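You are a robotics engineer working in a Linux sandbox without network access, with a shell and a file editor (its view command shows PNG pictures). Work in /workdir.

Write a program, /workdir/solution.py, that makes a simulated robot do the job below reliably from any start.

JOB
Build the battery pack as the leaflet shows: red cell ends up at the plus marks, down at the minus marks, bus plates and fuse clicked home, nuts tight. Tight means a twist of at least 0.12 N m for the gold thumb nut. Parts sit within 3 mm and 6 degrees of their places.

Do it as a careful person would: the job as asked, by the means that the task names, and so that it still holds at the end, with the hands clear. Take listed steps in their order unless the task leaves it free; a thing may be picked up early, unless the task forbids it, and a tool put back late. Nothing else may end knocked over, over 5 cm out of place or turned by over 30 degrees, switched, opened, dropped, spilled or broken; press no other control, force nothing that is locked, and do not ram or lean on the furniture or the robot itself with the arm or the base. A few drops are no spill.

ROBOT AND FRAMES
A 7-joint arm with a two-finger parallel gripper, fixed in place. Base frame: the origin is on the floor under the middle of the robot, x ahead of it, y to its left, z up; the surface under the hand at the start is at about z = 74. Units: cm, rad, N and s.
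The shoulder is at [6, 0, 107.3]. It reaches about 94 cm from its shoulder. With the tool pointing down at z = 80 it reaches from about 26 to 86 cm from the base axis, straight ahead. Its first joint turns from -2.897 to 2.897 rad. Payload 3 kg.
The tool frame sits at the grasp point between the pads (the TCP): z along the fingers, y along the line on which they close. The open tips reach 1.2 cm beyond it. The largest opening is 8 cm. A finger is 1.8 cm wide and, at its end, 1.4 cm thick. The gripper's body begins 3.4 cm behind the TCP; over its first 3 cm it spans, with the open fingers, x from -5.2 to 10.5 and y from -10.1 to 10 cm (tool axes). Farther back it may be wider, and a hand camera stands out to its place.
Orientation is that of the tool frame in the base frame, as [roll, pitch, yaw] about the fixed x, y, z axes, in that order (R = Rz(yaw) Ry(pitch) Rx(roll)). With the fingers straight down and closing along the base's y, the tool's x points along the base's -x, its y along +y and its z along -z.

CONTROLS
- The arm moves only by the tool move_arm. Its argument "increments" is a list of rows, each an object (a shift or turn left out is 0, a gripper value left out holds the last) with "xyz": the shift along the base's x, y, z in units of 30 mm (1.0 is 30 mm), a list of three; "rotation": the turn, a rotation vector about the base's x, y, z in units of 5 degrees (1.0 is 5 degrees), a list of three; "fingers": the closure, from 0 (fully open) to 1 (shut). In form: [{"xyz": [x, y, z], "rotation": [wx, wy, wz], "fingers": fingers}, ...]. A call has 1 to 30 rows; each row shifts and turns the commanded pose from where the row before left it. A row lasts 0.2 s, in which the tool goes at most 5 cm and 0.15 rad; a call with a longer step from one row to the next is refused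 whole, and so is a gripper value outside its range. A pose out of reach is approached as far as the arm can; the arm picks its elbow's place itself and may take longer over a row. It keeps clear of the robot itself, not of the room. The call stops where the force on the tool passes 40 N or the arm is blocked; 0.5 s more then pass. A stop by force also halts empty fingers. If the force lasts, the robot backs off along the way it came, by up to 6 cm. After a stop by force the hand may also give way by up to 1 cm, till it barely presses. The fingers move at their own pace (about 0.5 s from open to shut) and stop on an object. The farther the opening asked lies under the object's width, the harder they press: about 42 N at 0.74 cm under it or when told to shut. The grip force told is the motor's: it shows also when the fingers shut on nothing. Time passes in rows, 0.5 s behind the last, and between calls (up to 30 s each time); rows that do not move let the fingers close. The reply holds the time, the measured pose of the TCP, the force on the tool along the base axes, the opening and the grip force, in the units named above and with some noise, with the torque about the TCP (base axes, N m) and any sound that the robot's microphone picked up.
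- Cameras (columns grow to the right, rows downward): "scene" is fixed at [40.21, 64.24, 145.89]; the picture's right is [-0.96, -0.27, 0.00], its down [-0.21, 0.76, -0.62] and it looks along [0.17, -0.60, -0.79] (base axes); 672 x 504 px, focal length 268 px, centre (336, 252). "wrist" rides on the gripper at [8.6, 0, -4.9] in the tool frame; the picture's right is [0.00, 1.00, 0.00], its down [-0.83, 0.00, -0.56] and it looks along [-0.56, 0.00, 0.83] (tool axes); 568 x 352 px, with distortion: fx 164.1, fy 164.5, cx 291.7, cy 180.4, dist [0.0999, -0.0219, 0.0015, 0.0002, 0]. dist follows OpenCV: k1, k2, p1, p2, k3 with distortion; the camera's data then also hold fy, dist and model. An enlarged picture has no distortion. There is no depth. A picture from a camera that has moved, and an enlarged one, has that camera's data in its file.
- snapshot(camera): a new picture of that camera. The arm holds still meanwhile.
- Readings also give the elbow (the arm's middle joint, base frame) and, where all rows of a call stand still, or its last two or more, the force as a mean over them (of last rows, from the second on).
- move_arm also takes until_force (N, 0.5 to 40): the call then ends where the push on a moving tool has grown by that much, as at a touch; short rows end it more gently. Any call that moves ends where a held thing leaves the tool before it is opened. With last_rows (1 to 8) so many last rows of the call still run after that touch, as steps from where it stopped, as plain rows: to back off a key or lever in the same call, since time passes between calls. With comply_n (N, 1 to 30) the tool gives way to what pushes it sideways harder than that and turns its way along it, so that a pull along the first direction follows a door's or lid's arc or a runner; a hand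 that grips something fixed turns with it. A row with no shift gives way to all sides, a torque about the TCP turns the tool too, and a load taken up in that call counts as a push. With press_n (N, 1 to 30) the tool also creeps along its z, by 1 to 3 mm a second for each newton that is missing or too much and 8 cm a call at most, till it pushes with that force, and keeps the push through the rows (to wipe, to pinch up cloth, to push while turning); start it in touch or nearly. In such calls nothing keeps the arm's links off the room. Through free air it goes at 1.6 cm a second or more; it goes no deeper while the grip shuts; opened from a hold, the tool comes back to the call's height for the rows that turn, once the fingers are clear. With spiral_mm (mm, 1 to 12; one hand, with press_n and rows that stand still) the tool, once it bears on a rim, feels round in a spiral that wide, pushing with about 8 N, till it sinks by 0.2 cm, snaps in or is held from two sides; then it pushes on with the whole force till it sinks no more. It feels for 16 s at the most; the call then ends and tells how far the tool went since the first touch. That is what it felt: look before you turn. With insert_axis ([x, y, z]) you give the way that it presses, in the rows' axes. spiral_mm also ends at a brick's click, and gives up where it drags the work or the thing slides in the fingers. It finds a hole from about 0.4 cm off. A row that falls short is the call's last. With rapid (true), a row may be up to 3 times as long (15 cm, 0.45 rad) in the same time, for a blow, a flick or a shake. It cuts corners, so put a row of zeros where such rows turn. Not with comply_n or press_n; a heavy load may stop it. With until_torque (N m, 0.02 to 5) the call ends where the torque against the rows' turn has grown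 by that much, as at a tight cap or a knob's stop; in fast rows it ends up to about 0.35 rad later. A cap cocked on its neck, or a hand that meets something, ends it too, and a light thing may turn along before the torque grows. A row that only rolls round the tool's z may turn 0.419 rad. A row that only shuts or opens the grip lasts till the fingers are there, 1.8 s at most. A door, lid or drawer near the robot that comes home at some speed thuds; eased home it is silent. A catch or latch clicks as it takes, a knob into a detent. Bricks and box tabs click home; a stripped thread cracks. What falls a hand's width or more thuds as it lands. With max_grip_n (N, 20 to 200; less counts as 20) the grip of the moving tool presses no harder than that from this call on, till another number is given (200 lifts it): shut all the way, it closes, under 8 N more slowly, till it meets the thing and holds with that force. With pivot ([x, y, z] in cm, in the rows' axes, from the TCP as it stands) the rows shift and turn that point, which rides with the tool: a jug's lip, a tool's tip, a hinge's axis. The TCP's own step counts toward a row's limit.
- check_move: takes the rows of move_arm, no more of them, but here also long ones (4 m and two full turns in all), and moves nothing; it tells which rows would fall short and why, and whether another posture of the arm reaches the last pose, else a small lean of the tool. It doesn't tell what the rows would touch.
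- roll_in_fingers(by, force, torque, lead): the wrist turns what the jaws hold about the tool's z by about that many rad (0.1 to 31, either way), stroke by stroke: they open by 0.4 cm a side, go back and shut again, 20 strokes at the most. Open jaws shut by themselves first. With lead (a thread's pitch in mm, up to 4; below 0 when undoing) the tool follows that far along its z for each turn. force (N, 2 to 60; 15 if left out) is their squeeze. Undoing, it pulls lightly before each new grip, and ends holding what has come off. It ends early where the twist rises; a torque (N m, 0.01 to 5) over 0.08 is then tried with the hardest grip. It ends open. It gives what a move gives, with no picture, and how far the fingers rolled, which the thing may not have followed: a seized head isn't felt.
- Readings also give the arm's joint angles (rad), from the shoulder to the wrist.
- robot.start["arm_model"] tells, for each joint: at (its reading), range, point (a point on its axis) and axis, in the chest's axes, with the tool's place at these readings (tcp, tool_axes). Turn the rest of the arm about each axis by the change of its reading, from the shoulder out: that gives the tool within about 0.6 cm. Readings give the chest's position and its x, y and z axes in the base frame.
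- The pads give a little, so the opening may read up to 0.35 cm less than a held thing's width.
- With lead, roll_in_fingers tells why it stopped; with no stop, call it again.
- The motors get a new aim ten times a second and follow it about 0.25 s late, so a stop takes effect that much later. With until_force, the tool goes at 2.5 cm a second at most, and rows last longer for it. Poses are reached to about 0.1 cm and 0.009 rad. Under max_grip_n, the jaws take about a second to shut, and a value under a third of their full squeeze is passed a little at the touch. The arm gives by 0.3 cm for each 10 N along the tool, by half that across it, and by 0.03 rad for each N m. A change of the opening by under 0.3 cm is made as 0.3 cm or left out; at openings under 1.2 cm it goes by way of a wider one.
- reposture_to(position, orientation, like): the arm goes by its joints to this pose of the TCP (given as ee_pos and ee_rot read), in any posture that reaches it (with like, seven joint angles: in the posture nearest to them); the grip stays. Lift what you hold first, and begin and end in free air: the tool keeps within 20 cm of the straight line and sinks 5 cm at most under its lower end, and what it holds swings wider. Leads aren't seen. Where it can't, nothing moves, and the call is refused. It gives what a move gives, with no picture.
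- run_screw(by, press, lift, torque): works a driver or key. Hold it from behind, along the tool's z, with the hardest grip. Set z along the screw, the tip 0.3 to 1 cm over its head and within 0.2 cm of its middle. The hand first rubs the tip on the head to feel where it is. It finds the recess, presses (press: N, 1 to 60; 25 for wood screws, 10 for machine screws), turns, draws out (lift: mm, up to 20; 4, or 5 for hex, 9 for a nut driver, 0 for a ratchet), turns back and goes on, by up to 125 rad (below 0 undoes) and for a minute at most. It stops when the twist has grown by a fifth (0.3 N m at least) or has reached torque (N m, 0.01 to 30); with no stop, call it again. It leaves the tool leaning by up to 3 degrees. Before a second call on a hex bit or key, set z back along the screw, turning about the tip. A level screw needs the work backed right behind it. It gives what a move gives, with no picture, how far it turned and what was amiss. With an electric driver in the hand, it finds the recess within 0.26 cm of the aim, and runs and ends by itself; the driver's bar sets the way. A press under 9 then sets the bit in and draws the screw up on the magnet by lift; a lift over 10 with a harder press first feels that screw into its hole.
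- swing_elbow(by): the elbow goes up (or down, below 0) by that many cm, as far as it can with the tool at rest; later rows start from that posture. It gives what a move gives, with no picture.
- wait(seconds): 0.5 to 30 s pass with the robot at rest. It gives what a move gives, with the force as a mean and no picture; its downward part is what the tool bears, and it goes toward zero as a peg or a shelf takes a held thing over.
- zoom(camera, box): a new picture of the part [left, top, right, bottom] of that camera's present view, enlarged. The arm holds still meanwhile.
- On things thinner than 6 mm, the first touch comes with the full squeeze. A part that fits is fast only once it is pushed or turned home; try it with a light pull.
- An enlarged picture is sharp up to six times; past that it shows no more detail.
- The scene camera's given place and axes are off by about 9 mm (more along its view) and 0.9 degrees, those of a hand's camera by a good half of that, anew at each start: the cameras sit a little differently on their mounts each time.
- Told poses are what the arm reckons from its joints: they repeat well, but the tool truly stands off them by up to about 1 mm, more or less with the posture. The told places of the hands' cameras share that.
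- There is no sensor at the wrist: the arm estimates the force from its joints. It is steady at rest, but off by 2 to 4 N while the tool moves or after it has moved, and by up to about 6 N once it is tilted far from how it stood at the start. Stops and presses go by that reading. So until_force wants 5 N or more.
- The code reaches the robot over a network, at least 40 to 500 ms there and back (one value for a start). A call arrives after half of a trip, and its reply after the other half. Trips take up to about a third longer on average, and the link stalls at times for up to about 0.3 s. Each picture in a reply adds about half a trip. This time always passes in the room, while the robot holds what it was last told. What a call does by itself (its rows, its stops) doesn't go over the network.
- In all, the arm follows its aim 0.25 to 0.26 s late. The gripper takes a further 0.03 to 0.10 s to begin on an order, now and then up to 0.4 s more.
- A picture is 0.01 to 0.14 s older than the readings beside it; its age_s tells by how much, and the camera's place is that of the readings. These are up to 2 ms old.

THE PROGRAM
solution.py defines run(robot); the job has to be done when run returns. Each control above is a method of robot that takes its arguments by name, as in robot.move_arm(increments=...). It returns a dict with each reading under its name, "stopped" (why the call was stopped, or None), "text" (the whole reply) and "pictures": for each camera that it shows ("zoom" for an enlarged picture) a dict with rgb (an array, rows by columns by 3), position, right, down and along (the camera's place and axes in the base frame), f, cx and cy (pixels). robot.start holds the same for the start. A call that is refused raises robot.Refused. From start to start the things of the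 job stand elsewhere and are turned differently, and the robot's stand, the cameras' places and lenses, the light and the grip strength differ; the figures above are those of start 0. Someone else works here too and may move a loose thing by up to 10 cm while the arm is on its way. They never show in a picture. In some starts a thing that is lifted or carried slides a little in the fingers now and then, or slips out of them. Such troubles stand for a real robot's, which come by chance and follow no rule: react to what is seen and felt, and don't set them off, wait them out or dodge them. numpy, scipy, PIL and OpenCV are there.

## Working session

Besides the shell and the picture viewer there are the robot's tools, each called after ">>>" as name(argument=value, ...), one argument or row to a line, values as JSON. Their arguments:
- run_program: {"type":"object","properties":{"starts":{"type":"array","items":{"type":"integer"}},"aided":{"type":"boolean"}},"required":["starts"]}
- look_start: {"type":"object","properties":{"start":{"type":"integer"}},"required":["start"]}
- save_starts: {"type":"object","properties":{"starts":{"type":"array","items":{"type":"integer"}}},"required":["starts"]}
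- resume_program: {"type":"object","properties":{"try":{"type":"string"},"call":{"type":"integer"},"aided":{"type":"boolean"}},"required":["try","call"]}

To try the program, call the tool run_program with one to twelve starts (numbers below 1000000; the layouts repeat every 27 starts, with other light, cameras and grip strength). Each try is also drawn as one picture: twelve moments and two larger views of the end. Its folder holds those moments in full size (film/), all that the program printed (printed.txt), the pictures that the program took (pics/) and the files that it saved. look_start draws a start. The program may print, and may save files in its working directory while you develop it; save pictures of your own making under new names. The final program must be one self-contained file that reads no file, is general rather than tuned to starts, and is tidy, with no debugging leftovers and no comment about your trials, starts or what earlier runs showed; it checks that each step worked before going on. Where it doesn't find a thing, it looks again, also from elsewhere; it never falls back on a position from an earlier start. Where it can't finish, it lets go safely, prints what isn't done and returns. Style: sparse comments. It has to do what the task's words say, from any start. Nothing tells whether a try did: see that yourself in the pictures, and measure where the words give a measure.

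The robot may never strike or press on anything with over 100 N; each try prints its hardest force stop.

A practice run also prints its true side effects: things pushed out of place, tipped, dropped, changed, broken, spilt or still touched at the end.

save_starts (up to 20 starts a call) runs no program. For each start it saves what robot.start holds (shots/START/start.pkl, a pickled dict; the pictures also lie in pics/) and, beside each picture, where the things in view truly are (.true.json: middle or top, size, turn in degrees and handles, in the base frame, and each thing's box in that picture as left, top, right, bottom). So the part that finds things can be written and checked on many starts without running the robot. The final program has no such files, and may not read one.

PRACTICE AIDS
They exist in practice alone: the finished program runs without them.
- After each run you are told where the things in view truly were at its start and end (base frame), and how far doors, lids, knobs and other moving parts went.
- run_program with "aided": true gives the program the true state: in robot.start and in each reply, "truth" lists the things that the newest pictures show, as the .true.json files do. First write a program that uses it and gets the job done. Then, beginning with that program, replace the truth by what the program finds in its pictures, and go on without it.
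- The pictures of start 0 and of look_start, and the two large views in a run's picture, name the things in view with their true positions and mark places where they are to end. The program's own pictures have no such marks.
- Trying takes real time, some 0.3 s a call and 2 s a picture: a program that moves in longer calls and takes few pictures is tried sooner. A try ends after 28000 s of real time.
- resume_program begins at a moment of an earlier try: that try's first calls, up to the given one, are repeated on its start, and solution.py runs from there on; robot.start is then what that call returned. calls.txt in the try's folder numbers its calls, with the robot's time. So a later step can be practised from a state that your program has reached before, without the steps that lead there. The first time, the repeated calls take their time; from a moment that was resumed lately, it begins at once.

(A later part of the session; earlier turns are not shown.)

```bash
cd /workdir && wc -l src/*.py && cat src/a_geom.py src/b_parts.py
```

```text
  124 src/a_geom.py
  173 src/b_parts.py
  426 src/c_vision.py
  256 src/d_plan.py
  130 src/e_arm.py
  707 src/f_job.py
 1816 total
"""Builds the battery pack: cells, spacer, bus plates, lid, thumb nuts, fuse.

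Lengths are in cm, angles in rad; poses are 4x4 matrices in the base frame.
"""
from contextlib import suppress
from dataclasses import dataclass, field
from itertools import product

import cv2
import numpy as np
from numpy.linalg import inv, norm
from scipy.optimize import least_squares
from scipy.spatial import ConvexHull
from scipy.spatial.transform import Rotation

PI = np.pi
UP = np.array([0.0, 0.0, 1.0])


# ---------------------------------------------------------------- geometry

def pose(xyz=(0, 0, 0), turn=(0, 0, 0)):
    T = np.eye(4)
    T[:3, :3] = Rotation.from_rotvec(turn).as_matrix()
    T[:3, 3] = xyz
    return T


def shift(x=0.0, y=0.0, z=0.0):
    return pose((x, y, z))


def spin(x=0.0, y=0.0, z=0.0):
    return pose(turn=(x, y, z))


def place(T, points):
    return np.asarray(points, float) @ T[:3, :3].T + T[:3, 3]


def rotvec(T):
    return Rotation.from_matrix(T[:3, :3]).as_rotvec()


def unit(v):
    return v / (norm(v) + 1e-12)


def heading(v):
    return np.arctan2(v[1], v[0])


def tilt(T):
    return np.arccos(np.clip(T[2, 2], -1, 1))


def apart(A, B):
    return norm(A[:2, 3] - B[:2, 3])


def ring(x, y, r, n=12):
    a = (np.arange(n) + 0.5) * 2 * PI / n
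    return np.c_[x + r * np.cos(a), y + r * np.sin(a)]


def rect(x, y, hx, hy):
    return np.array([(x - hx, y - hy), (x + hx, y - hy), (x + hx, y + hy), (x - hx, y + hy)])


def level(xy, z):
    xy = np.asarray(xy, float)
    return np.c_[xy, np.full(len(xy), z)]


def lattice(hx, hy, nx, ny):
    return np.array(list(product(np.linspace(-hx, hx, nx), np.linspace(-hy, hy, ny))))


class Solid:
    """The convex hull of some corners."""

    def __init__(self, corners):
        self.corners = np.asarray(corners, float)
        self.planes = np.unique(ConvexHull(self.corners).equations.round(5), axis=0)

    def hides(self, points, eye, margin):
        start = points @ self.planes[:, :3].T + self.planes[:, 3] - margin
        rate = (eye - points) @ self.planes[:, :3].T
        t = -start / np.where(abs(rate) < 1e-9, 1e-9, rate)
        enter = np.where(rate <= -1e-9, t, 0).max(1)
        leave = np.where(rate > -1e-9, t, 1).min(1)
        return leave > enter


def prism(outline, z0, z1):
    return Solid(np.vstack([level(outline, z0), level(outline, z1)]))


# An edge is an array of samples, each a point and a direction.

def line(a, b, n):
    a, b = np.array(a, float), np.array(b, float)
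    t = (np.arange(n)[:, None] + 0.5) / n
    return np.c_[a + t * (b - a), np.tile((b - a) / norm(b - a), (n, 1))]


def loop(corners, step, trim=0.0):
    sides = []
    for a, b in zip(corners, np.roll(corners, -1, axis=0)):
        cut = (b - a) / norm(b - a) * trim
        sides.append(line(a + cut, b - cut, max(1, round(norm(b - a - 2 * cut) / step))))
    return np.vstack(sides)


def circle(x, y, z, r, n):
    d = ring(0, 0, 1, n)
    return np.c_[level(d * r + (x, y), z), -d[:, 1], d[:, 0], np.zeros(n)]


def flanks(x, y, r, z0, z1, n, eye):
    d = eye[:2] - (x, y)
    angles = heading(d) + np.array([-1, 1]) * np.arccos(min(r / max(norm(d), 1e-6), 1))
    feet = np.c_[x + r * np.cos(angles), y + r * np.sin(angles)]
    return np.vstack([line((*p, z0), (*p, z1), n) for p in feet])


# ---------------------------------------------------------------- the parts

WOOD, GREEN, RED, BLUE, ORANGE, GOLD, PALE, GREY, DIM, BLACK, KNOWN, AROUND = range(12)

COLUMNS = (-3.75, -1.25, 1.25, 3.75)
POCKETS = list(product(COLUMNS, (-1.25, 1.25)))
PEGS = (-2.5, 2.5)
POSTS = (-6.2, 6.2)
SOCKET = -1.0

# Heights over the bench of the holder and of the parts' undersides in the pack.
RIM_Z, POST_Z = 3.96, 10.5
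CELL_Z, SPACER_Z, PLATE_Z, LID_Z, NUT_Z, FUSE_Z = 0.9, 6.6, 7.9, 7.8, 9.55, 10.88


@dataclass(eq=False)
class Shape:
    name: str
    solids: list
    edges: list
    probes: list                                  # (colour, points), main colour first
    rods: list = field(default_factory=list)      # (x, y, r, z0, z1, samples)
    rests: list = field(default_factory=lambda: [np.eye(4)])
    fold: int = 1                                 # symmetry about z; 0 is round

    def __post_init__(self):
        self.corners = np.vstack([s.corners for s in self.solids])
        self.middle = (self.corners.min(0) + self.corners.max(0)) / 2
        self.radius = norm(self.corners - self.middle, axis=1).max()
        self.colours = [colour for colour, _ in self.probes]

    def outline(self, eye):
        return np.vstack(self.edges + [flanks(*rod, eye) for rod in self.rods])


@dataclass(eq=False)
class Thing:
    shape: Shape
    T: np.ndarray

    @property
    def middle(self):
        return place(self.T, self.shape.middle)

    @property
    def corners(self):
        return place(self.T, self.shape.corners)


def jig_shape():
    solids = [prism(rect(0, 0, 9.0, 3.8), 0, 0.4)]
    solids += [prism(rect(0, s * 2.95, 4.2, 0.25), 0, 1.2) for s in (-1, 1)]
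    solids += [prism(rect(s * 7.45, 0, 0.3, 1.0), 0, 1.2) for s in (-1, 1)]
    return Shape("jig", solids, [loop(level(rect(0, 0, 8.985, 3.786), 0.4), 0.9)],
                 [(GREY, level(loop(level(rect(0, 0, 8.5, 3.4), 0), 1.5)[:, :2], 0.4))], fold=2)


def holder_shape():
    solids = [prism(rect(0, 0, 5.15, 2.65), 0, RIM_Z), prism(rect(0, 0, 7.1, 1.2), 0, 1.8)]
    edges = [loop(level(rect(0, 0, 5.152, 2.651), RIM_Z), 0.65)]
    edges += [circle(x, y, RIM_Z, 1.215, 14) for x, y in POCKETS]
    for x, y in product(COLUMNS, (-2.688, 2.688)):
        edges.append(loop(np.insert(rect(x, 2.795, 0.912, 0.965), 1, y, axis=1), 0.6))
    rods = []
    for x in POSTS:
        solids += [prism(ring(x, 0, 0.47), 0, SPACER_Z), prism(ring(x, 0, 0.27), 0, POST_Z)]
        rods += [(x, 0, 0.45, 3.0, 6.3, 6), (x, 0, 0.24, 7.0, 10.1, 8)]
    probes = [(BLACK, level(lattice(4.9, 2.4, 9, 5), RIM_Z)), JIG.probes[0],
              (WOOD, loop(level(rect(0, 0, 9.8, 4.6), 0), 3)[:, :3])]
    return Shape("holder", solids, edges, probes, rods, fold=2)


def tray_shape():
    rings = list(product((-7.2, -2.4, 2.4, 7.2), (-2.4, 2.4)))
    solids = [prism(rect(0, 0, 9.4, 4.6), 0, 0.4)] + [prism(ring(x, y, 1.45), 0, 1.8) for x, y in rings]
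    return Shape("tray", solids, [loop(level(rect(0, 0, 9.39, 4.59), 0.4), 0.9)],
                 [(GREY, level(lattice(9.1, 4.3, 11, 7), 0.4))], fold=2)


def stand_shape():
    solids = [prism(rect(0, 0, 2.4, 1.2), 0, 0.2), prism(rect(0, 0, 1.8, 0.7), 0, 1.5)]
    edges = [loop(level(rect(0, 0, 2.39, 1.2), 0.2), 0.4), loop(level(rect(0, 0, 1.8, 0.7), 1.5), 0.4, 0.3)]
    points = np.vstack([level(lattice(2.2, 1.0, 7, 4), 0.2), level(lattice(1.5, 0.5, 5, 2), 1.5)])
    return Shape("fuse stand", solids, edges, [(GREY, points)], fold=2)


def cell_shape():
    edges = [circle(0, 0, 3.42, 1.04, 20), circle(0, 0, 3.5, 0.49, 10), circle(0, 0, 2.2, 1.05, 20),
             circle(0, 0, -3.48, 1.0, 20), circle(0, 0, -3.5, 0.85, 14)]
    probes = [(GREEN, np.vstack([level(ring(0, 0, 0.8, 6), z) for z in np.linspace(-2.9, 1.1, 7)])),
              (RED, np.vstack([level(ring(0, 0, 0.85, 10), z) for z in (3.0, 3.4)])),
              (GREY, level(ring(0, 0, 0.45, 10), -3.5))]
    rests = [shift(z=3.5), shift(z=3.5) @ spin(x=PI), shift(z=1.04) @ spin(y=PI / 2)]
    return Shape("cell", [prism(ring(0, 0, 1.06, 16), -3.5, 3.5)], edges, probes,
                 [(0, 0, 1.04, -3.3, 2.1, 16), (0, 0, 1.05, 2.3, 3.3, 3)], rests, 0)


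def eared_slab(hx, hy, top):
    """The solids and edges that spacer and lid have in common."""
    ear = np.array([(5.3, 1.3), (5.6, 1.3), (6.85, 0.87), (7.1, 0.3)])
    ears = np.vstack([ear * s for s in product((-1, 1), repeat=2)])
    edges = [circle(x, 0, top, 0.293, 10) for x in POSTS]
    for s, z in product((-1, 1), (0, top)):
        edges.append(line((-hx, s * hy, z), (hx, s * hy, z), 14))
        edges += [line((t * hx, s * 1.4, z), (t * hx, s * hy, z), 4) for t in (-1, 1)]
    for s, t in product((-1, 1), repeat=2):
        edges.append(line((t * 5.6, s * 1.3, top), (t * 6.85, s * 0.87, top), 3))
    return [prism(rect(0, 0, hx, hy), 0, top), prism(ears, 0, top)], edges


def spacer_shape():
    solids, edges = eared_slab(5.15, 2.645, 1.2)
    solids += [prism(rect(x, 0, 0.28, 0.28), 1.2, 1.85) for x in PEGS]
    edges += [circle(x, y, 1.2, 1.1, 12) for x, y in POCKETS]
    webs = np.vstack([lattice(4.95, 2.4, 5, 3), lattice(5.6, 0.9, 2, 2), lattice(6.7, 0.45, 2, 2)])
    return Shape("spacer", solids, edges,
                 [(GREY, np.vstack([level(webs, 1.2)] * 2 + [level(lattice(4.95, 2.45, 5, 2), 0.2)]))], fold=2)


def lid_shape():
    solids, edges = eared_slab(5.2, 2.62, 1.78)
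    solids += [prism(rect(SOCKET, 0, 1.8, 0.69), 1.78, 3.08), prism(rect(2.6, 0, 0.4, 0.78), 1.78, 3.35)]
    edges += [loop(level(rect(SOCKET, 0, 1.8, 0.69), z), 0.35, 0.3) for z in (1.78, 3.08)]
    edges += [loop(level(rect(SOCKET + x, 0, 0.475, 0.125), 3.08), 0.2, 0.05) for x in (-0.83, 0.83)]
    edges += [loop(level(rect(2.6, 0, 0.4, 0.78), z), 0.35, 0.2) for z in (1.78, 3.35)]
    top = np.vstack([lattice(4.9, 2.35, 9, 2), lattice(6.7, 0.45, 2, 2), lattice(4.6, 0.8, 2, 2)])
    probes = [(BLUE, np.vstack([level(top, 1.78), level(lattice(4.9, 2.35, 5, 2), 0.2)])),
              (BLACK, level(lattice(1.4, 0.3, 5, 2) + (SOCKET, 0), 2.7)),
              (GOLD, level(lattice(0.15, 0.4, 2, 3) + (2.6, 0), 2.5))]
    return Shape("lid", solids, edges, probes)


def plate_shape():
    rounded = np.vstack([rect(0, 0, 2.1, 1.7), rect(0, 0, 1.7, 2.1)])
    edges = [loop(level(rect(0, 0, 2.09, 2.09), z), 0.3, 0.6) for z in (0.03, 0.2)]
    edges += [circle(x, y, 0.2, 0.395, 10) for x, y in rect(0, 0, 1.25, 1.25)]
    edges += [loop(level(rect(0, 0, 0.735, 0.735), z), 0.3, 0.1) for z in (0.2, 1.16)]
    probes = [(ORANGE, loop(level(rect(0, 0, 1.88, 1.88), 0.2), 0.45, 0.3)[:, :3]),
              (BLACK, level(lattice(0.5, 0.5, 4, 4), 0.9)),
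              (GREY, level(rect(0, 0, 1.25, 1.25), 0.2))]
    return Shape("bus plate", [prism(rounded, 0, 0.2), prism(rect(0, 0, 0.74, 0.74), 0.2, 1.17)],
                 edges, probes, fold=4)


def nut_shape():
    edges = [circle(0, 0, z, r, n) for z, r, n in
             ((1.2, 0.85, 24), (1.2, 0.285, 14), (0.19, 0.85, 24), (0, 0.6, 18), (0, 0.285, 14))]
    points = np.vstack([level(ring(0, 0, 0.62, 8), z) for z in (0.3, 1.1)])
    solids = [prism(ring(0, 0, 0.87, 16), 0.19, 1.2), prism(ring(0, 0, 0.61, 16), 0, 0.19)]
    rests = [np.eye(4), shift(z=1.2) @ spin(x=PI), shift(-0.6, 0, 0.85) @ spin(y=PI / 2)]
    return Shape("nut", solids, edges, [(GOLD, points)], [(0, 0, 0.87, 0.3, 1.1, 5), (0, 0, 0.6, 0, 0.15, 2)], rests, 0)


def fuse_shape():
    solids = [prism(rect(0, 0, 1.44, 0.44), 0, 2.05)]
    edges = [loop(level(rect(0, 0, 1.425, 0.42), z), 0.25, 0.1) for z in (0, 2.05)]
    edges += [line((x, y, 0.1), (x, y, 1.95), 7) for x, y in rect(0, 0, 1.425, 0.42)]
    for x in (-0.83, 0.83):
        solids.append(prism(rect(x, 0, 0.4, 0.02), -1.25, 0))
        edges += [line((x + s, 0, -0.1), (x + s, 0, -0.9), 5) for s in (-0.42, 0.42)]
        edges.append(line((x - 0.22, 0, -1.25), (x + 0.22, 0, -1.25), 4))
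    body = np.array(list(product(np.linspace(-1.25, 1.25, 4), (-0.3, 0.3), (0.2, 1.0, 1.85))))
    blades = np.array(list(product((-0.95, -0.7, 0.7, 0.95), (0,), (-0.6, -1.0))))
    return Shape("fuse", solids, edges, [(ORANGE, body), (GREY, blades)],
                 rests=[shift(0, 0.4, 0.44) @ spin(x=PI / 2)], fold=2)


JIG = jig_shape()
HOLDER, TRAY, STAND = holder_shape(), tray_shape(), stand_shape()
CELL, SPACER, PLATE = cell_shape(), spacer_shape(), plate_shape()
LID, NUT, FUSE = lid_shape(), nut_shape(), fuse_shape()
```

```bash
cd /workdir && cat src/d_plan.py src/e_arm.py
```

```text
# ---------------------------------------------------------------- the hand and its room

DOWN = spin(y=PI)
TIP = 1.22
SHOULDER = np.array([6.0, 0.0, 107.3])
CAMERA = np.array([[0, -0.8275, -0.5615, 8.6], [1, 0, 0, 0], [0, -0.5615, 0.8275, -4.9], [0, 0, 0, 1]])


def side_profile(xz, hy):
    return Solid([(x, s * hy, z) for x, z in xz for s in (-1, 1)])


def skin(solid, step):
    """Points all over a solid's surface."""
    points = []
    for a, b, c in solid.corners[ConvexHull(solid.corners).simplices]:
        n = int(2 * max(norm(b - a), norm(c - a), norm(c - b)) / step) + 2
        i, j = np.triu_indices(n)
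        points.append(a + np.outer(i, b - a) / (n - 1) + np.outer(n - 1 - j, c - a) / (n - 1))
    points = np.vstack([solid.corners, *points])
    return points[np.unique((points / step).round(), axis=0, return_index=True)[1]]


FINGER = [Solid(np.vstack([level(rect(0, 0.7, 0.89, 0.7), TIP), level(rect(0, 0.77, 0.92, 0.77), -0.8)])),
          Solid(np.vstack([level(rect(0, 1.05, 0.92, 0.5), -0.8), level(rect(0, 2.1, 1.1, 0.7), -3.4)]))]
FINGER_SKIN = np.vstack([skin(FINGER[0], 0.25), skin(FINGER[1], 0.4)])
BODY_SKIN = np.vstack([
    skin(prism(rect(0, 0, 2.3, 10.2), -10.5, -3.4), 0.8),
    skin(prism(rect(-3.7, 0, 1.5, 1.9), -10.5, -4.6), 0.6),
    skin(side_profile([(7, -5.2), (9.3, -4.5), (10.9, -6.2), (9.5, -9), (7, -8)], 1.8), 0.6),
    skin(side_profile([(7.5, -7), (9.5, -9), (4, -13.5), (2, -10.5)], 1.0), 0.8),
    skin(prism(ring(0, 0, 7), -32, -10.5), 2.0)])
FOREARM_SKIN = np.vstack([
    skin(Solid([(x, y, z) for x, z in ring(0, 0, 5.8) for y in (-6, 13)]), 1.5),
    skin(Solid(np.vstack([level(rect(0, 9, 5, 4), 0), level(ring(0, 0, 7), -24), level(ring(0, 0, 7), -38)])), 2.0)])


def fingers(T, opening):
    solids = [Solid((s.corners + (0, opening / 2, 0)) * (1, side, 1)) for s in FINGER for side in (-1, 1)]
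    return Thing(Shape("fingers", solids, [], []), T)


def tool(xyz, yaw, lean=0.0):
    """Fingers down, closing square to yaw; a positive lean raises the camera's side."""
    return pose(xyz, (0, 0, yaw)) @ spin(y=lean) @ DOWN


def to_polar(T):
    """Radius, azimuth, height, wrist turn and tilt vector: a pose in terms that blend well."""
    x, y, z = T[:3, 3] - SHOULDER * (1, 1, 0)
    azimuth = np.arctan2(y, x)
    T = spin(z=-azimuth) @ T
    lean = unit(np.cross(-UP, T[:3, 2])) * np.arccos(np.clip(-T[2, 2], -1, 1))
    turn = heading((pose(turn=-lean) @ T @ DOWN)[:2, 0])
    return np.array([np.hypot(x, y), azimuth, z, (turn + 0.75 * PI) % (2 * PI) - 0.75 * PI, *lean[:2]])


def from_polar(p):
    radius, azimuth, z, turn, *lean = p
    return shift(*SHOULDER[:2]) @ spin(z=azimuth) @ pose((radius, 0, z), (*lean, 0)) @ spin(z=turn) @ DOWN


def posture(T):
    """With the elbow up: the wrist's frame, its distance from the shoulder, its bend and its turn."""
    z = T[:3, 2]
    flange = T[:3, 3] - 20.7 * z - SHOULDER
    plain = offset = unit(np.cross(z, (-flange[1], flange[0], 0)))
    for _ in range(3):
        centre = flange - 8.8 * offset
        stretch = norm(centre)
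        slope = np.arcsin(centre[2] / stretch) - np.arccos(min((stretch + 476 / stretch) / 78.6, 1)) - 0.21
        forearm = np.r_[unit(centre[:2]) * np.cos(slope), np.sin(slope)]
        offset = unit(forearm - (forearm @ z) * z) * np.sign(forearm @ plain)
    hinge = np.cross(offset, z)
    W = np.vstack([np.c_[np.cross(hinge, forearm), hinge, forearm, SHOULDER + centre], (0, 0, 0, 1)])
    turn = (np.arctan2(-hinge @ T[:3, 0], -offset @ T[:3, 0]) + 0.75 * PI) % (2 * PI) - 0.75 * PI
    return W, stretch, np.arctan2(forearm @ plain, forearm @ z), turn


def strain(T):
    """The cost of a pose for the arm; infinite where it is out of reach."""
    _, stretch, bend, turn = posture(T)
    lean = np.arccos(np.clip(-T[2, 2], -1, 1))
    if not (24 < stretch < 70.7 and -1.9 < turn < 3.5 and bend > -0.7 and lean < 1.4 and apart(T, shift(*SHOULDER)) > 28):
        return np.inf
    return 0.35 * max(stretch - 67, 0) + 0.12 * abs(turn - 0.5) + 1.5 * lean + 4 * max(0.35 - bend, 0)


def arm_skin(T):
    return np.vstack([place(T, BODY_SKIN), place(posture(T)[0], FOREARM_SKIN)])


class Room:
    """A height map of what stands on the bench."""
    CELL_SIZE, HALF = 0.125, 480
    MARGINS, COSTS = (0.12, 0.3, 0.6, 1.2), (2.5, 1.0, 0.3, 0.0)

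    def __init__(self, centre, things):
        self.bench = centre[2]
        self.origin = centre[:2] - self.HALF * self.CELL_SIZE
        height = np.zeros((2 * self.HALF,) * 2, np.float32)
        for thing in things:
            for solid in thing.shape.solids:
                corners = place(thing.T, solid.corners)
                lo, hi = self.index(corners[:, :2].min(0)), self.index(corners[:, :2].max(0)) + 1
                planes = solid.planes @ inv(thing.T)
                x, y = (self.origin[k] + np.arange(lo[k], hi[k]) * self.CELL_SIZE for k in (0, 1))
                top = np.full((len(x), len(y)), corners[:, 2].max())
                for a, b, c, d in planes[planes[:, 2] > 0.1]:
                    top = np.minimum(top, -(a * x[:, None] + b * y + d) / c)
                mask = np.zeros(top.shape, np.uint8)
                cv2.fillConvexPoly(mask, cv2.convexHull((self.index(corners[:, :2]) - lo)[:, ::-1].astype(np.int32)), 1)
                patch = height[lo[0]:hi[0], lo[1]:hi[1]]
                np.maximum(patch, top * mask, out=patch, casting="unsafe")
        self.maps = []
        for margin in self.MARGINS:
            size = 2 * round(margin / self.CELL_SIZE) + 1
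            self.maps.append(cv2.dilate(height, cv2.getStructuringElement(cv2.MORPH_ELLIPSE, (size, size))))

    def index(self, xy):
        return np.clip(((xy - self.origin) / self.CELL_SIZE).round().astype(int), 0, 2 * self.HALF - 1)

    def grade(self, points):
        """How many of the margins the points keep."""
        i, j = self.index(points[:, :2]).T
        for k, (margin, height) in enumerate(zip(self.MARGINS, self.maps)):
            if (points[:, 2] < height[i, j] + min(margin, 0.6) * 0.6).any():
                return k
        return len(self.MARGINS)

    def cost(self, T, width, opening):
        """The cost of the hand at a pose, its fingers going from one opening to another."""
        total = strain(T)
        if total == np.inf:
            return total
        tips = place(T, np.vstack([(FINGER_SKIN + (0, w / 2, 0)) * (1, s, 1) for w in {width, opening} for s in (-1, 1)]))
        grade = self.grade(tips)
        if grade == 0 or tips[:, 2].min() < self.bench:
            return np.inf
        body = arm_skin(T)
        body_grade = self.grade(body)
        if body_grade < 2 or body[:, 2].min() < self.bench + 0.45:
            return np.inf
        return total + self.COSTS[grade - 1] * 0.6 + self.COSTS[body_grade - 1] * 1.5

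    def route(self, start, goal, opening, load):
        """Poses up, across and down that keep the hand and its load clear; None without a way."""
        a, b = to_polar(start), to_polar(goal)
        points = np.vstack([load] + [(FINGER_SKIN + (0, opening / 2, 0)) * (1, s, 1) for s in (-1, 1)])
        turn = norm((b - a)[3:]) + abs((b - a)[1])
        count = int(apart(start, goal) + 10 * turn) + 2
        lowest = self.bench + (8.6 if apart(start, goal) > 3 or turn > 0.25 else 0)
        for z in max(a[2], b[2]) + np.array([0, 1, 2, 3, 4.5, 6, 8, 10, 12, 15, 18, 22, 28]):
            across = [from_polar(np.r_[p[:2], z, p[3:]]) for p in np.linspace(a, b, count)]
            swept = (np.vstack([place(T, points), arm_skin(T)]) for T in across)
            if all(P[:, 2].min() > lowest and self.grade(P) == len(self.MARGINS) for P in swept):
                return [start, *across, goal]
        return None


@dataclass(eq=False)
class Grasp:
    T: np.ndarray
    width: float
    opening: float
    held: np.ndarray        # the thing in the tool's frame
    cost: float


def holds(thing):
    """Where a thing can be pinched: centre, yaw, width, height of the tips, cost."""
    T, shape = thing.T, thing.shape
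    foot, top = thing.corners[:, 2].min(), thing.corners[:, 2].max()
    along, axis = heading(T[:2, 0]), heading(T[:2, 2])
    all_round = np.arange(0, PI, PI / 12)
    if shape is CELL and standing(thing):
        return [(thing.middle, yaw, 2.08, top - depth, cost) for yaw in all_round for depth, cost in ((2.5, 0), (1.6, 0.6))]
    if shape is CELL:
        centres = [(place(T, (0, 0, s)), s) for s in (-2.6, -1.9, -1, 0, 1, 1.9, 2.6)]
        across = [(c, axis, 2.08, c[2] - 0.88 + up, 0.1 * abs(s) + 2 * up) for c, s in centres for up in (0, 0.4)]
        return across + [(thing.middle, axis + PI / 2, 7.0, foot + up, 4 + up) for up in (0.3, 0.7)]
    if shape is NUT and standing(thing):
        return [(thing.middle, yaw, 1.64, foot + up, up) for yaw in all_round for up in (0.15, 0.4)]
    if shape is NUT:
        return [(place(T, (0, 0, z)), axis, 1.64, foot + 0.12, 0.5 * z) for z in (0.7, 1.3)]
    if shape is PLATE:
        return [(thing.middle, along + k * PI / 2, 1.48, foot + up, up) for k in (0, 1) for up in (0.36, 0.6)]
    if shape is FUSE and standing(thing):
        return [(thing.middle, along + turn, width, foot + 2.0, cost) for turn, width, cost in ((PI / 2, 2.86, 0), (0, 0.86, 0.5))]
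    if shape is FUSE:
        ways = [(1.35, axis, 2.86, 0), (1.7, axis, 2.86, 0.8), (0.4, axis + PI / 2, 3.3, 3)]
        return [(place(T, (0, 0, z)), yaw, width, foot + up, cost + 4 * up)
                for z, yaw, width, cost in ways for up in (0.08, 0.32)]
    across = [(place(T, (x, 0, 0)), along, 5.27, foot + (0.45 if shape is LID else 0.2), 0.4 * abs(x))
              for x in (0, -1.5, 1.5, -3, 3, -4.2, 4.2)]
    if shape is LID:
        return across + [(place(T, (0.1, 0, 0)), along + PI / 2, 5.8, foot + 1.95, 1.5)]
    return across + [(thing.middle, along + PI / 2, 5.56, foot + 1.3, 4)]


PLAYS = (1.3, 0), (0.7, 0.5), (0.35, 1.5)       # how much wider than a part the fingers open, and the cost


def grasps(thing, room):
    """The feasible grasps of a thing, best first."""
    lying = not standing(thing)
    leans = (0, -10, 10, -20, 20, -29, 30) + ((40, 47, 52) if lying or thing.shape is CELL else ())
    # The jaws square up a flat-sided thing that they meet a little askew.
    skews = (0, -0.25, 0.25, -0.5, 0.5) if thing.shape in (PLATE, FUSE) else (0,) if thing.shape.fold == 0 else (0, -0.25, 0.25)
    found = []
    for (centre, yaw, width, tips, cost), side, lean in product(holds(thing), (0, PI), np.radians(leans)):
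        z = tips + TIP * np.cos(lean) + 0.89 * abs(np.sin(lean))
        held = inv(tool((*centre[:2], z), yaw + side, lean)) @ thing.T
        for skew in skews:
            T = tool((*centre[:2], z), yaw + side + skew, lean)
            span = width * np.cos(skew) + 1.8 * abs(np.sin(skew)) + (width > 5) * abs(skew)
            costs = [(room.cost(T, width, span + play) + extra, span + play) for play, extra in PLAYS]
            total, opening = min(costs)
            if total < np.inf:
                found.append(Grasp(T, width, min(opening, 8.0), held, total + cost + 8 * abs(skew)))
                if skew == 0:
                    break
    return sorted(found, key=lambda g: g.cost)


def turned(T, fold):
    """The poses that look alike for a thing of this symmetry."""
    count = fold or 24
    return [T @ spin(z=2 * PI * k / count) for k in range(count)]


RELEASE = 0.7


def landings(grasp, goals, room):
    """For goals (pose, cost) of a held thing: cost, pose of the tool and goal, best first."""
    found = []
    for goal, cost in goals:
        T = goal @ inv(grasp.held)
        if T[2, 2] < -0.4 and abs(T[2, 1]) < 0.14:
            found.append((cost + room.cost(T, grasp.width, grasp.width + RELEASE), T, goal))
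    return sorted((f for f in found if f[0] < np.inf), key=lambda f: f[0])


def plans(choices, goals, room):
    """Pairs of grasp and landing, best first."""
    found, best = [], np.inf
    for grasp in choices:
        if grasp.cost > best + 1 or len(found) > 15:
            break
        for cost, T, goal in landings(grasp, goals, room)[:2]:
            found.append((grasp.cost + cost, grasp, T, goal))
            best = min(best, grasp.cost + cost)
    return sorted(found, key=lambda f: f[0])


# ---------------------------------------------------------------- the arm

BENCH_Z = 74.0
HIGH = BENCH_Z + 34
PLAIN = -0.3, 0, 2.4, 0, 1.05, 0        # the joints after the first, with the elbow up and the fingers down


class Setback(Exception):
    """A step went wrong; it may be tried again after a fresh look."""


class Arm:
    def __init__(self, robot):
        self.robot = robot
        self.state = robot.start
        self.clicks = 0

    @property
    def T(self):
        return pose(self.state["ee_pos"], Rotation.from_euler("xyz", self.state["ee_rot"]).as_rotvec())

    @property
    def opening(self):
        return self.state["gripper_width"]

    def call(self, name, **arguments):
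        self.state = getattr(self.robot, name)(**arguments)
        heard = [row for row in self.state["text"].splitlines() if row.startswith("heard")]
        self.clicks += any(word in row for row in heard for word in ("snap", "click"))
        stopped = self.state["stopped"] or ""
        DEBUG(name, self.state, arguments)
        if "left the tool" in stopped:
            raise Setback("the part left the fingers")
        return stopped

    @staticmethod
    def rows(poses):
        return [{"xyz": ((B - A)[:3, 3] / 3).tolist(), "rotation": (np.degrees(rotvec(B @ inv(A))) / 5).tolist()}
                for A, B in zip(poses, poses[1:])]

    @staticmethod
    def paced(poses, step, ease):
        """The way through the poses in steps of a row's length, eased in and out."""
        moves = [(B[:3, 3] - A[:3, 3], rotvec(B @ inv(A))) for A, B in zip(poses, poses[1:])]
        run = np.r_[0, np.cumsum([max(norm(d) / step, norm(r) / 0.125, 1e-6) for d, r in moves])]
        sizes = np.ones(int(np.ceil(run[-1])))
        if ease and run[-1] > 0.5:
            sizes = np.r_[0.3, 0.6, sizes[1:], 0.6, 0.3]
        result = [poses[0]]
        for s in np.cumsum(sizes) / sizes.sum() * run[-1]:
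            k = min(np.searchsorted(run, s, "right"), len(moves)) - 1
            share = (s - run[k]) / (run[k + 1] - run[k])
            T = pose(turn=share * moves[k][1]) @ poses[k]
            T[:3, 3] = poses[k][:3, 3] + share * moves[k][0]
            result.append(T)
        return result

    def follow(self, legs, step=3.5, **options):
        """Moves along each leg in turn. Returns why it stopped, if it did."""
        rows = [row for leg in legs for row in self.rows(self.paced(leg, step, not options))]
        size = int(np.ceil(len(rows) / np.ceil(len(rows) / 30)))
        for k in range(0, len(rows), size):
            stopped = self.call("move_arm", increments=rows[k:k + size], **options)
            if stopped:
                return stopped
        return ""

    def go(self, T, step=3.5):
        if self.follow([[self.T, T]], step):
            raise Setback("the arm was stopped")

    def travel(self, route, step=3.5):
        if self.follow([route[:2], route[1:-1], route[-2:]], step):
            raise Setback("the arm was stopped")
        if norm((self.T - route[-1])[:3, 3]) > 1.5 or norm(rotvec(self.T @ inv(route[-1]))) > 0.08:
            raise Setback("the arm fell short")

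    def reaches(self, route):
        poses = route[:1] + route[1:-1][::len(route) // 14 + 1] + route[-2:]
        return "would fall short" not in self.robot.check_move(increments=self.rows(poses))

    def straighten(self):
        """Brings the arm back to its plain posture, high over the bench."""
        self.follow([[self.T, shift(z=max(HIGH - self.T[2, 3], 0.1)) @ self.T]])
        azimuth = to_polar(self.T)[1]
        T = from_polar((45, azimuth, HIGH, 0, 0, 0))
        try:
            self.call("reposture_to", position=T[:3, 3].tolist(), like=[azimuth, *PLAIN],
                      orientation=Rotation.from_matrix(T[:3, :3]).as_euler("xyz").tolist())
        except self.robot.Refused as refusal:
            print(refusal)

    @property
    def twisted(self):
        return abs(self.state["joint angles"][2]) > 0.7

    def settle(self, T, tolerance=0.04):
        for k in range(6):
            now = self.T
            off, turn = (T - now)[:3, 3], rotvec(T @ inv(now))
            if norm(off[:2]) < tolerance and abs(off[2]) < 0.2 and norm(turn) < 0.15 * tolerance:
                return
            gain = 1.0 if norm(off) > 0.3 else 0.75
            aim = pose(turn=gain * turn) @ now
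            aim[:3, 3] = now[:3, 3] + gain * off
            self.go(aim, 1.5)

    def rise(self, distance, step=2.0):
        self.go(shift(z=distance) @ self.T, step)

    def lower(self, z, force=8, step=0.4):
        """Goes straight down to a height or till it touches; tells whether it touched."""
        now = self.T
        return bool(self.follow([[now, shift(z=z - now[2, 3]) @ now]], step, until_force=force))

    def descend(self, z):
        """Goes down to a height and tells whether it got there. The felt force can mislead, so it tries twice."""
        return any(not self.lower(z) or self.T[2, 3] < z + 0.35 for _ in range(2))

    def feel(self, force, reach):
        """Presses down and feels round for a hole."""
        self.call("move_arm", increments=[{}] * 3, press_n=force, spiral_mm=reach, insert_axis=[0, 0, -1])

    def grip(self, opening):
        self.call("move_arm", increments=[{"fingers": float(np.clip(1 - opening / 8, 0, 1))}])

    def picture(self, box):
        return self.robot.zoom(camera="wrist", box=[int(b) for b in box])["pictures"]["zoom"]
```

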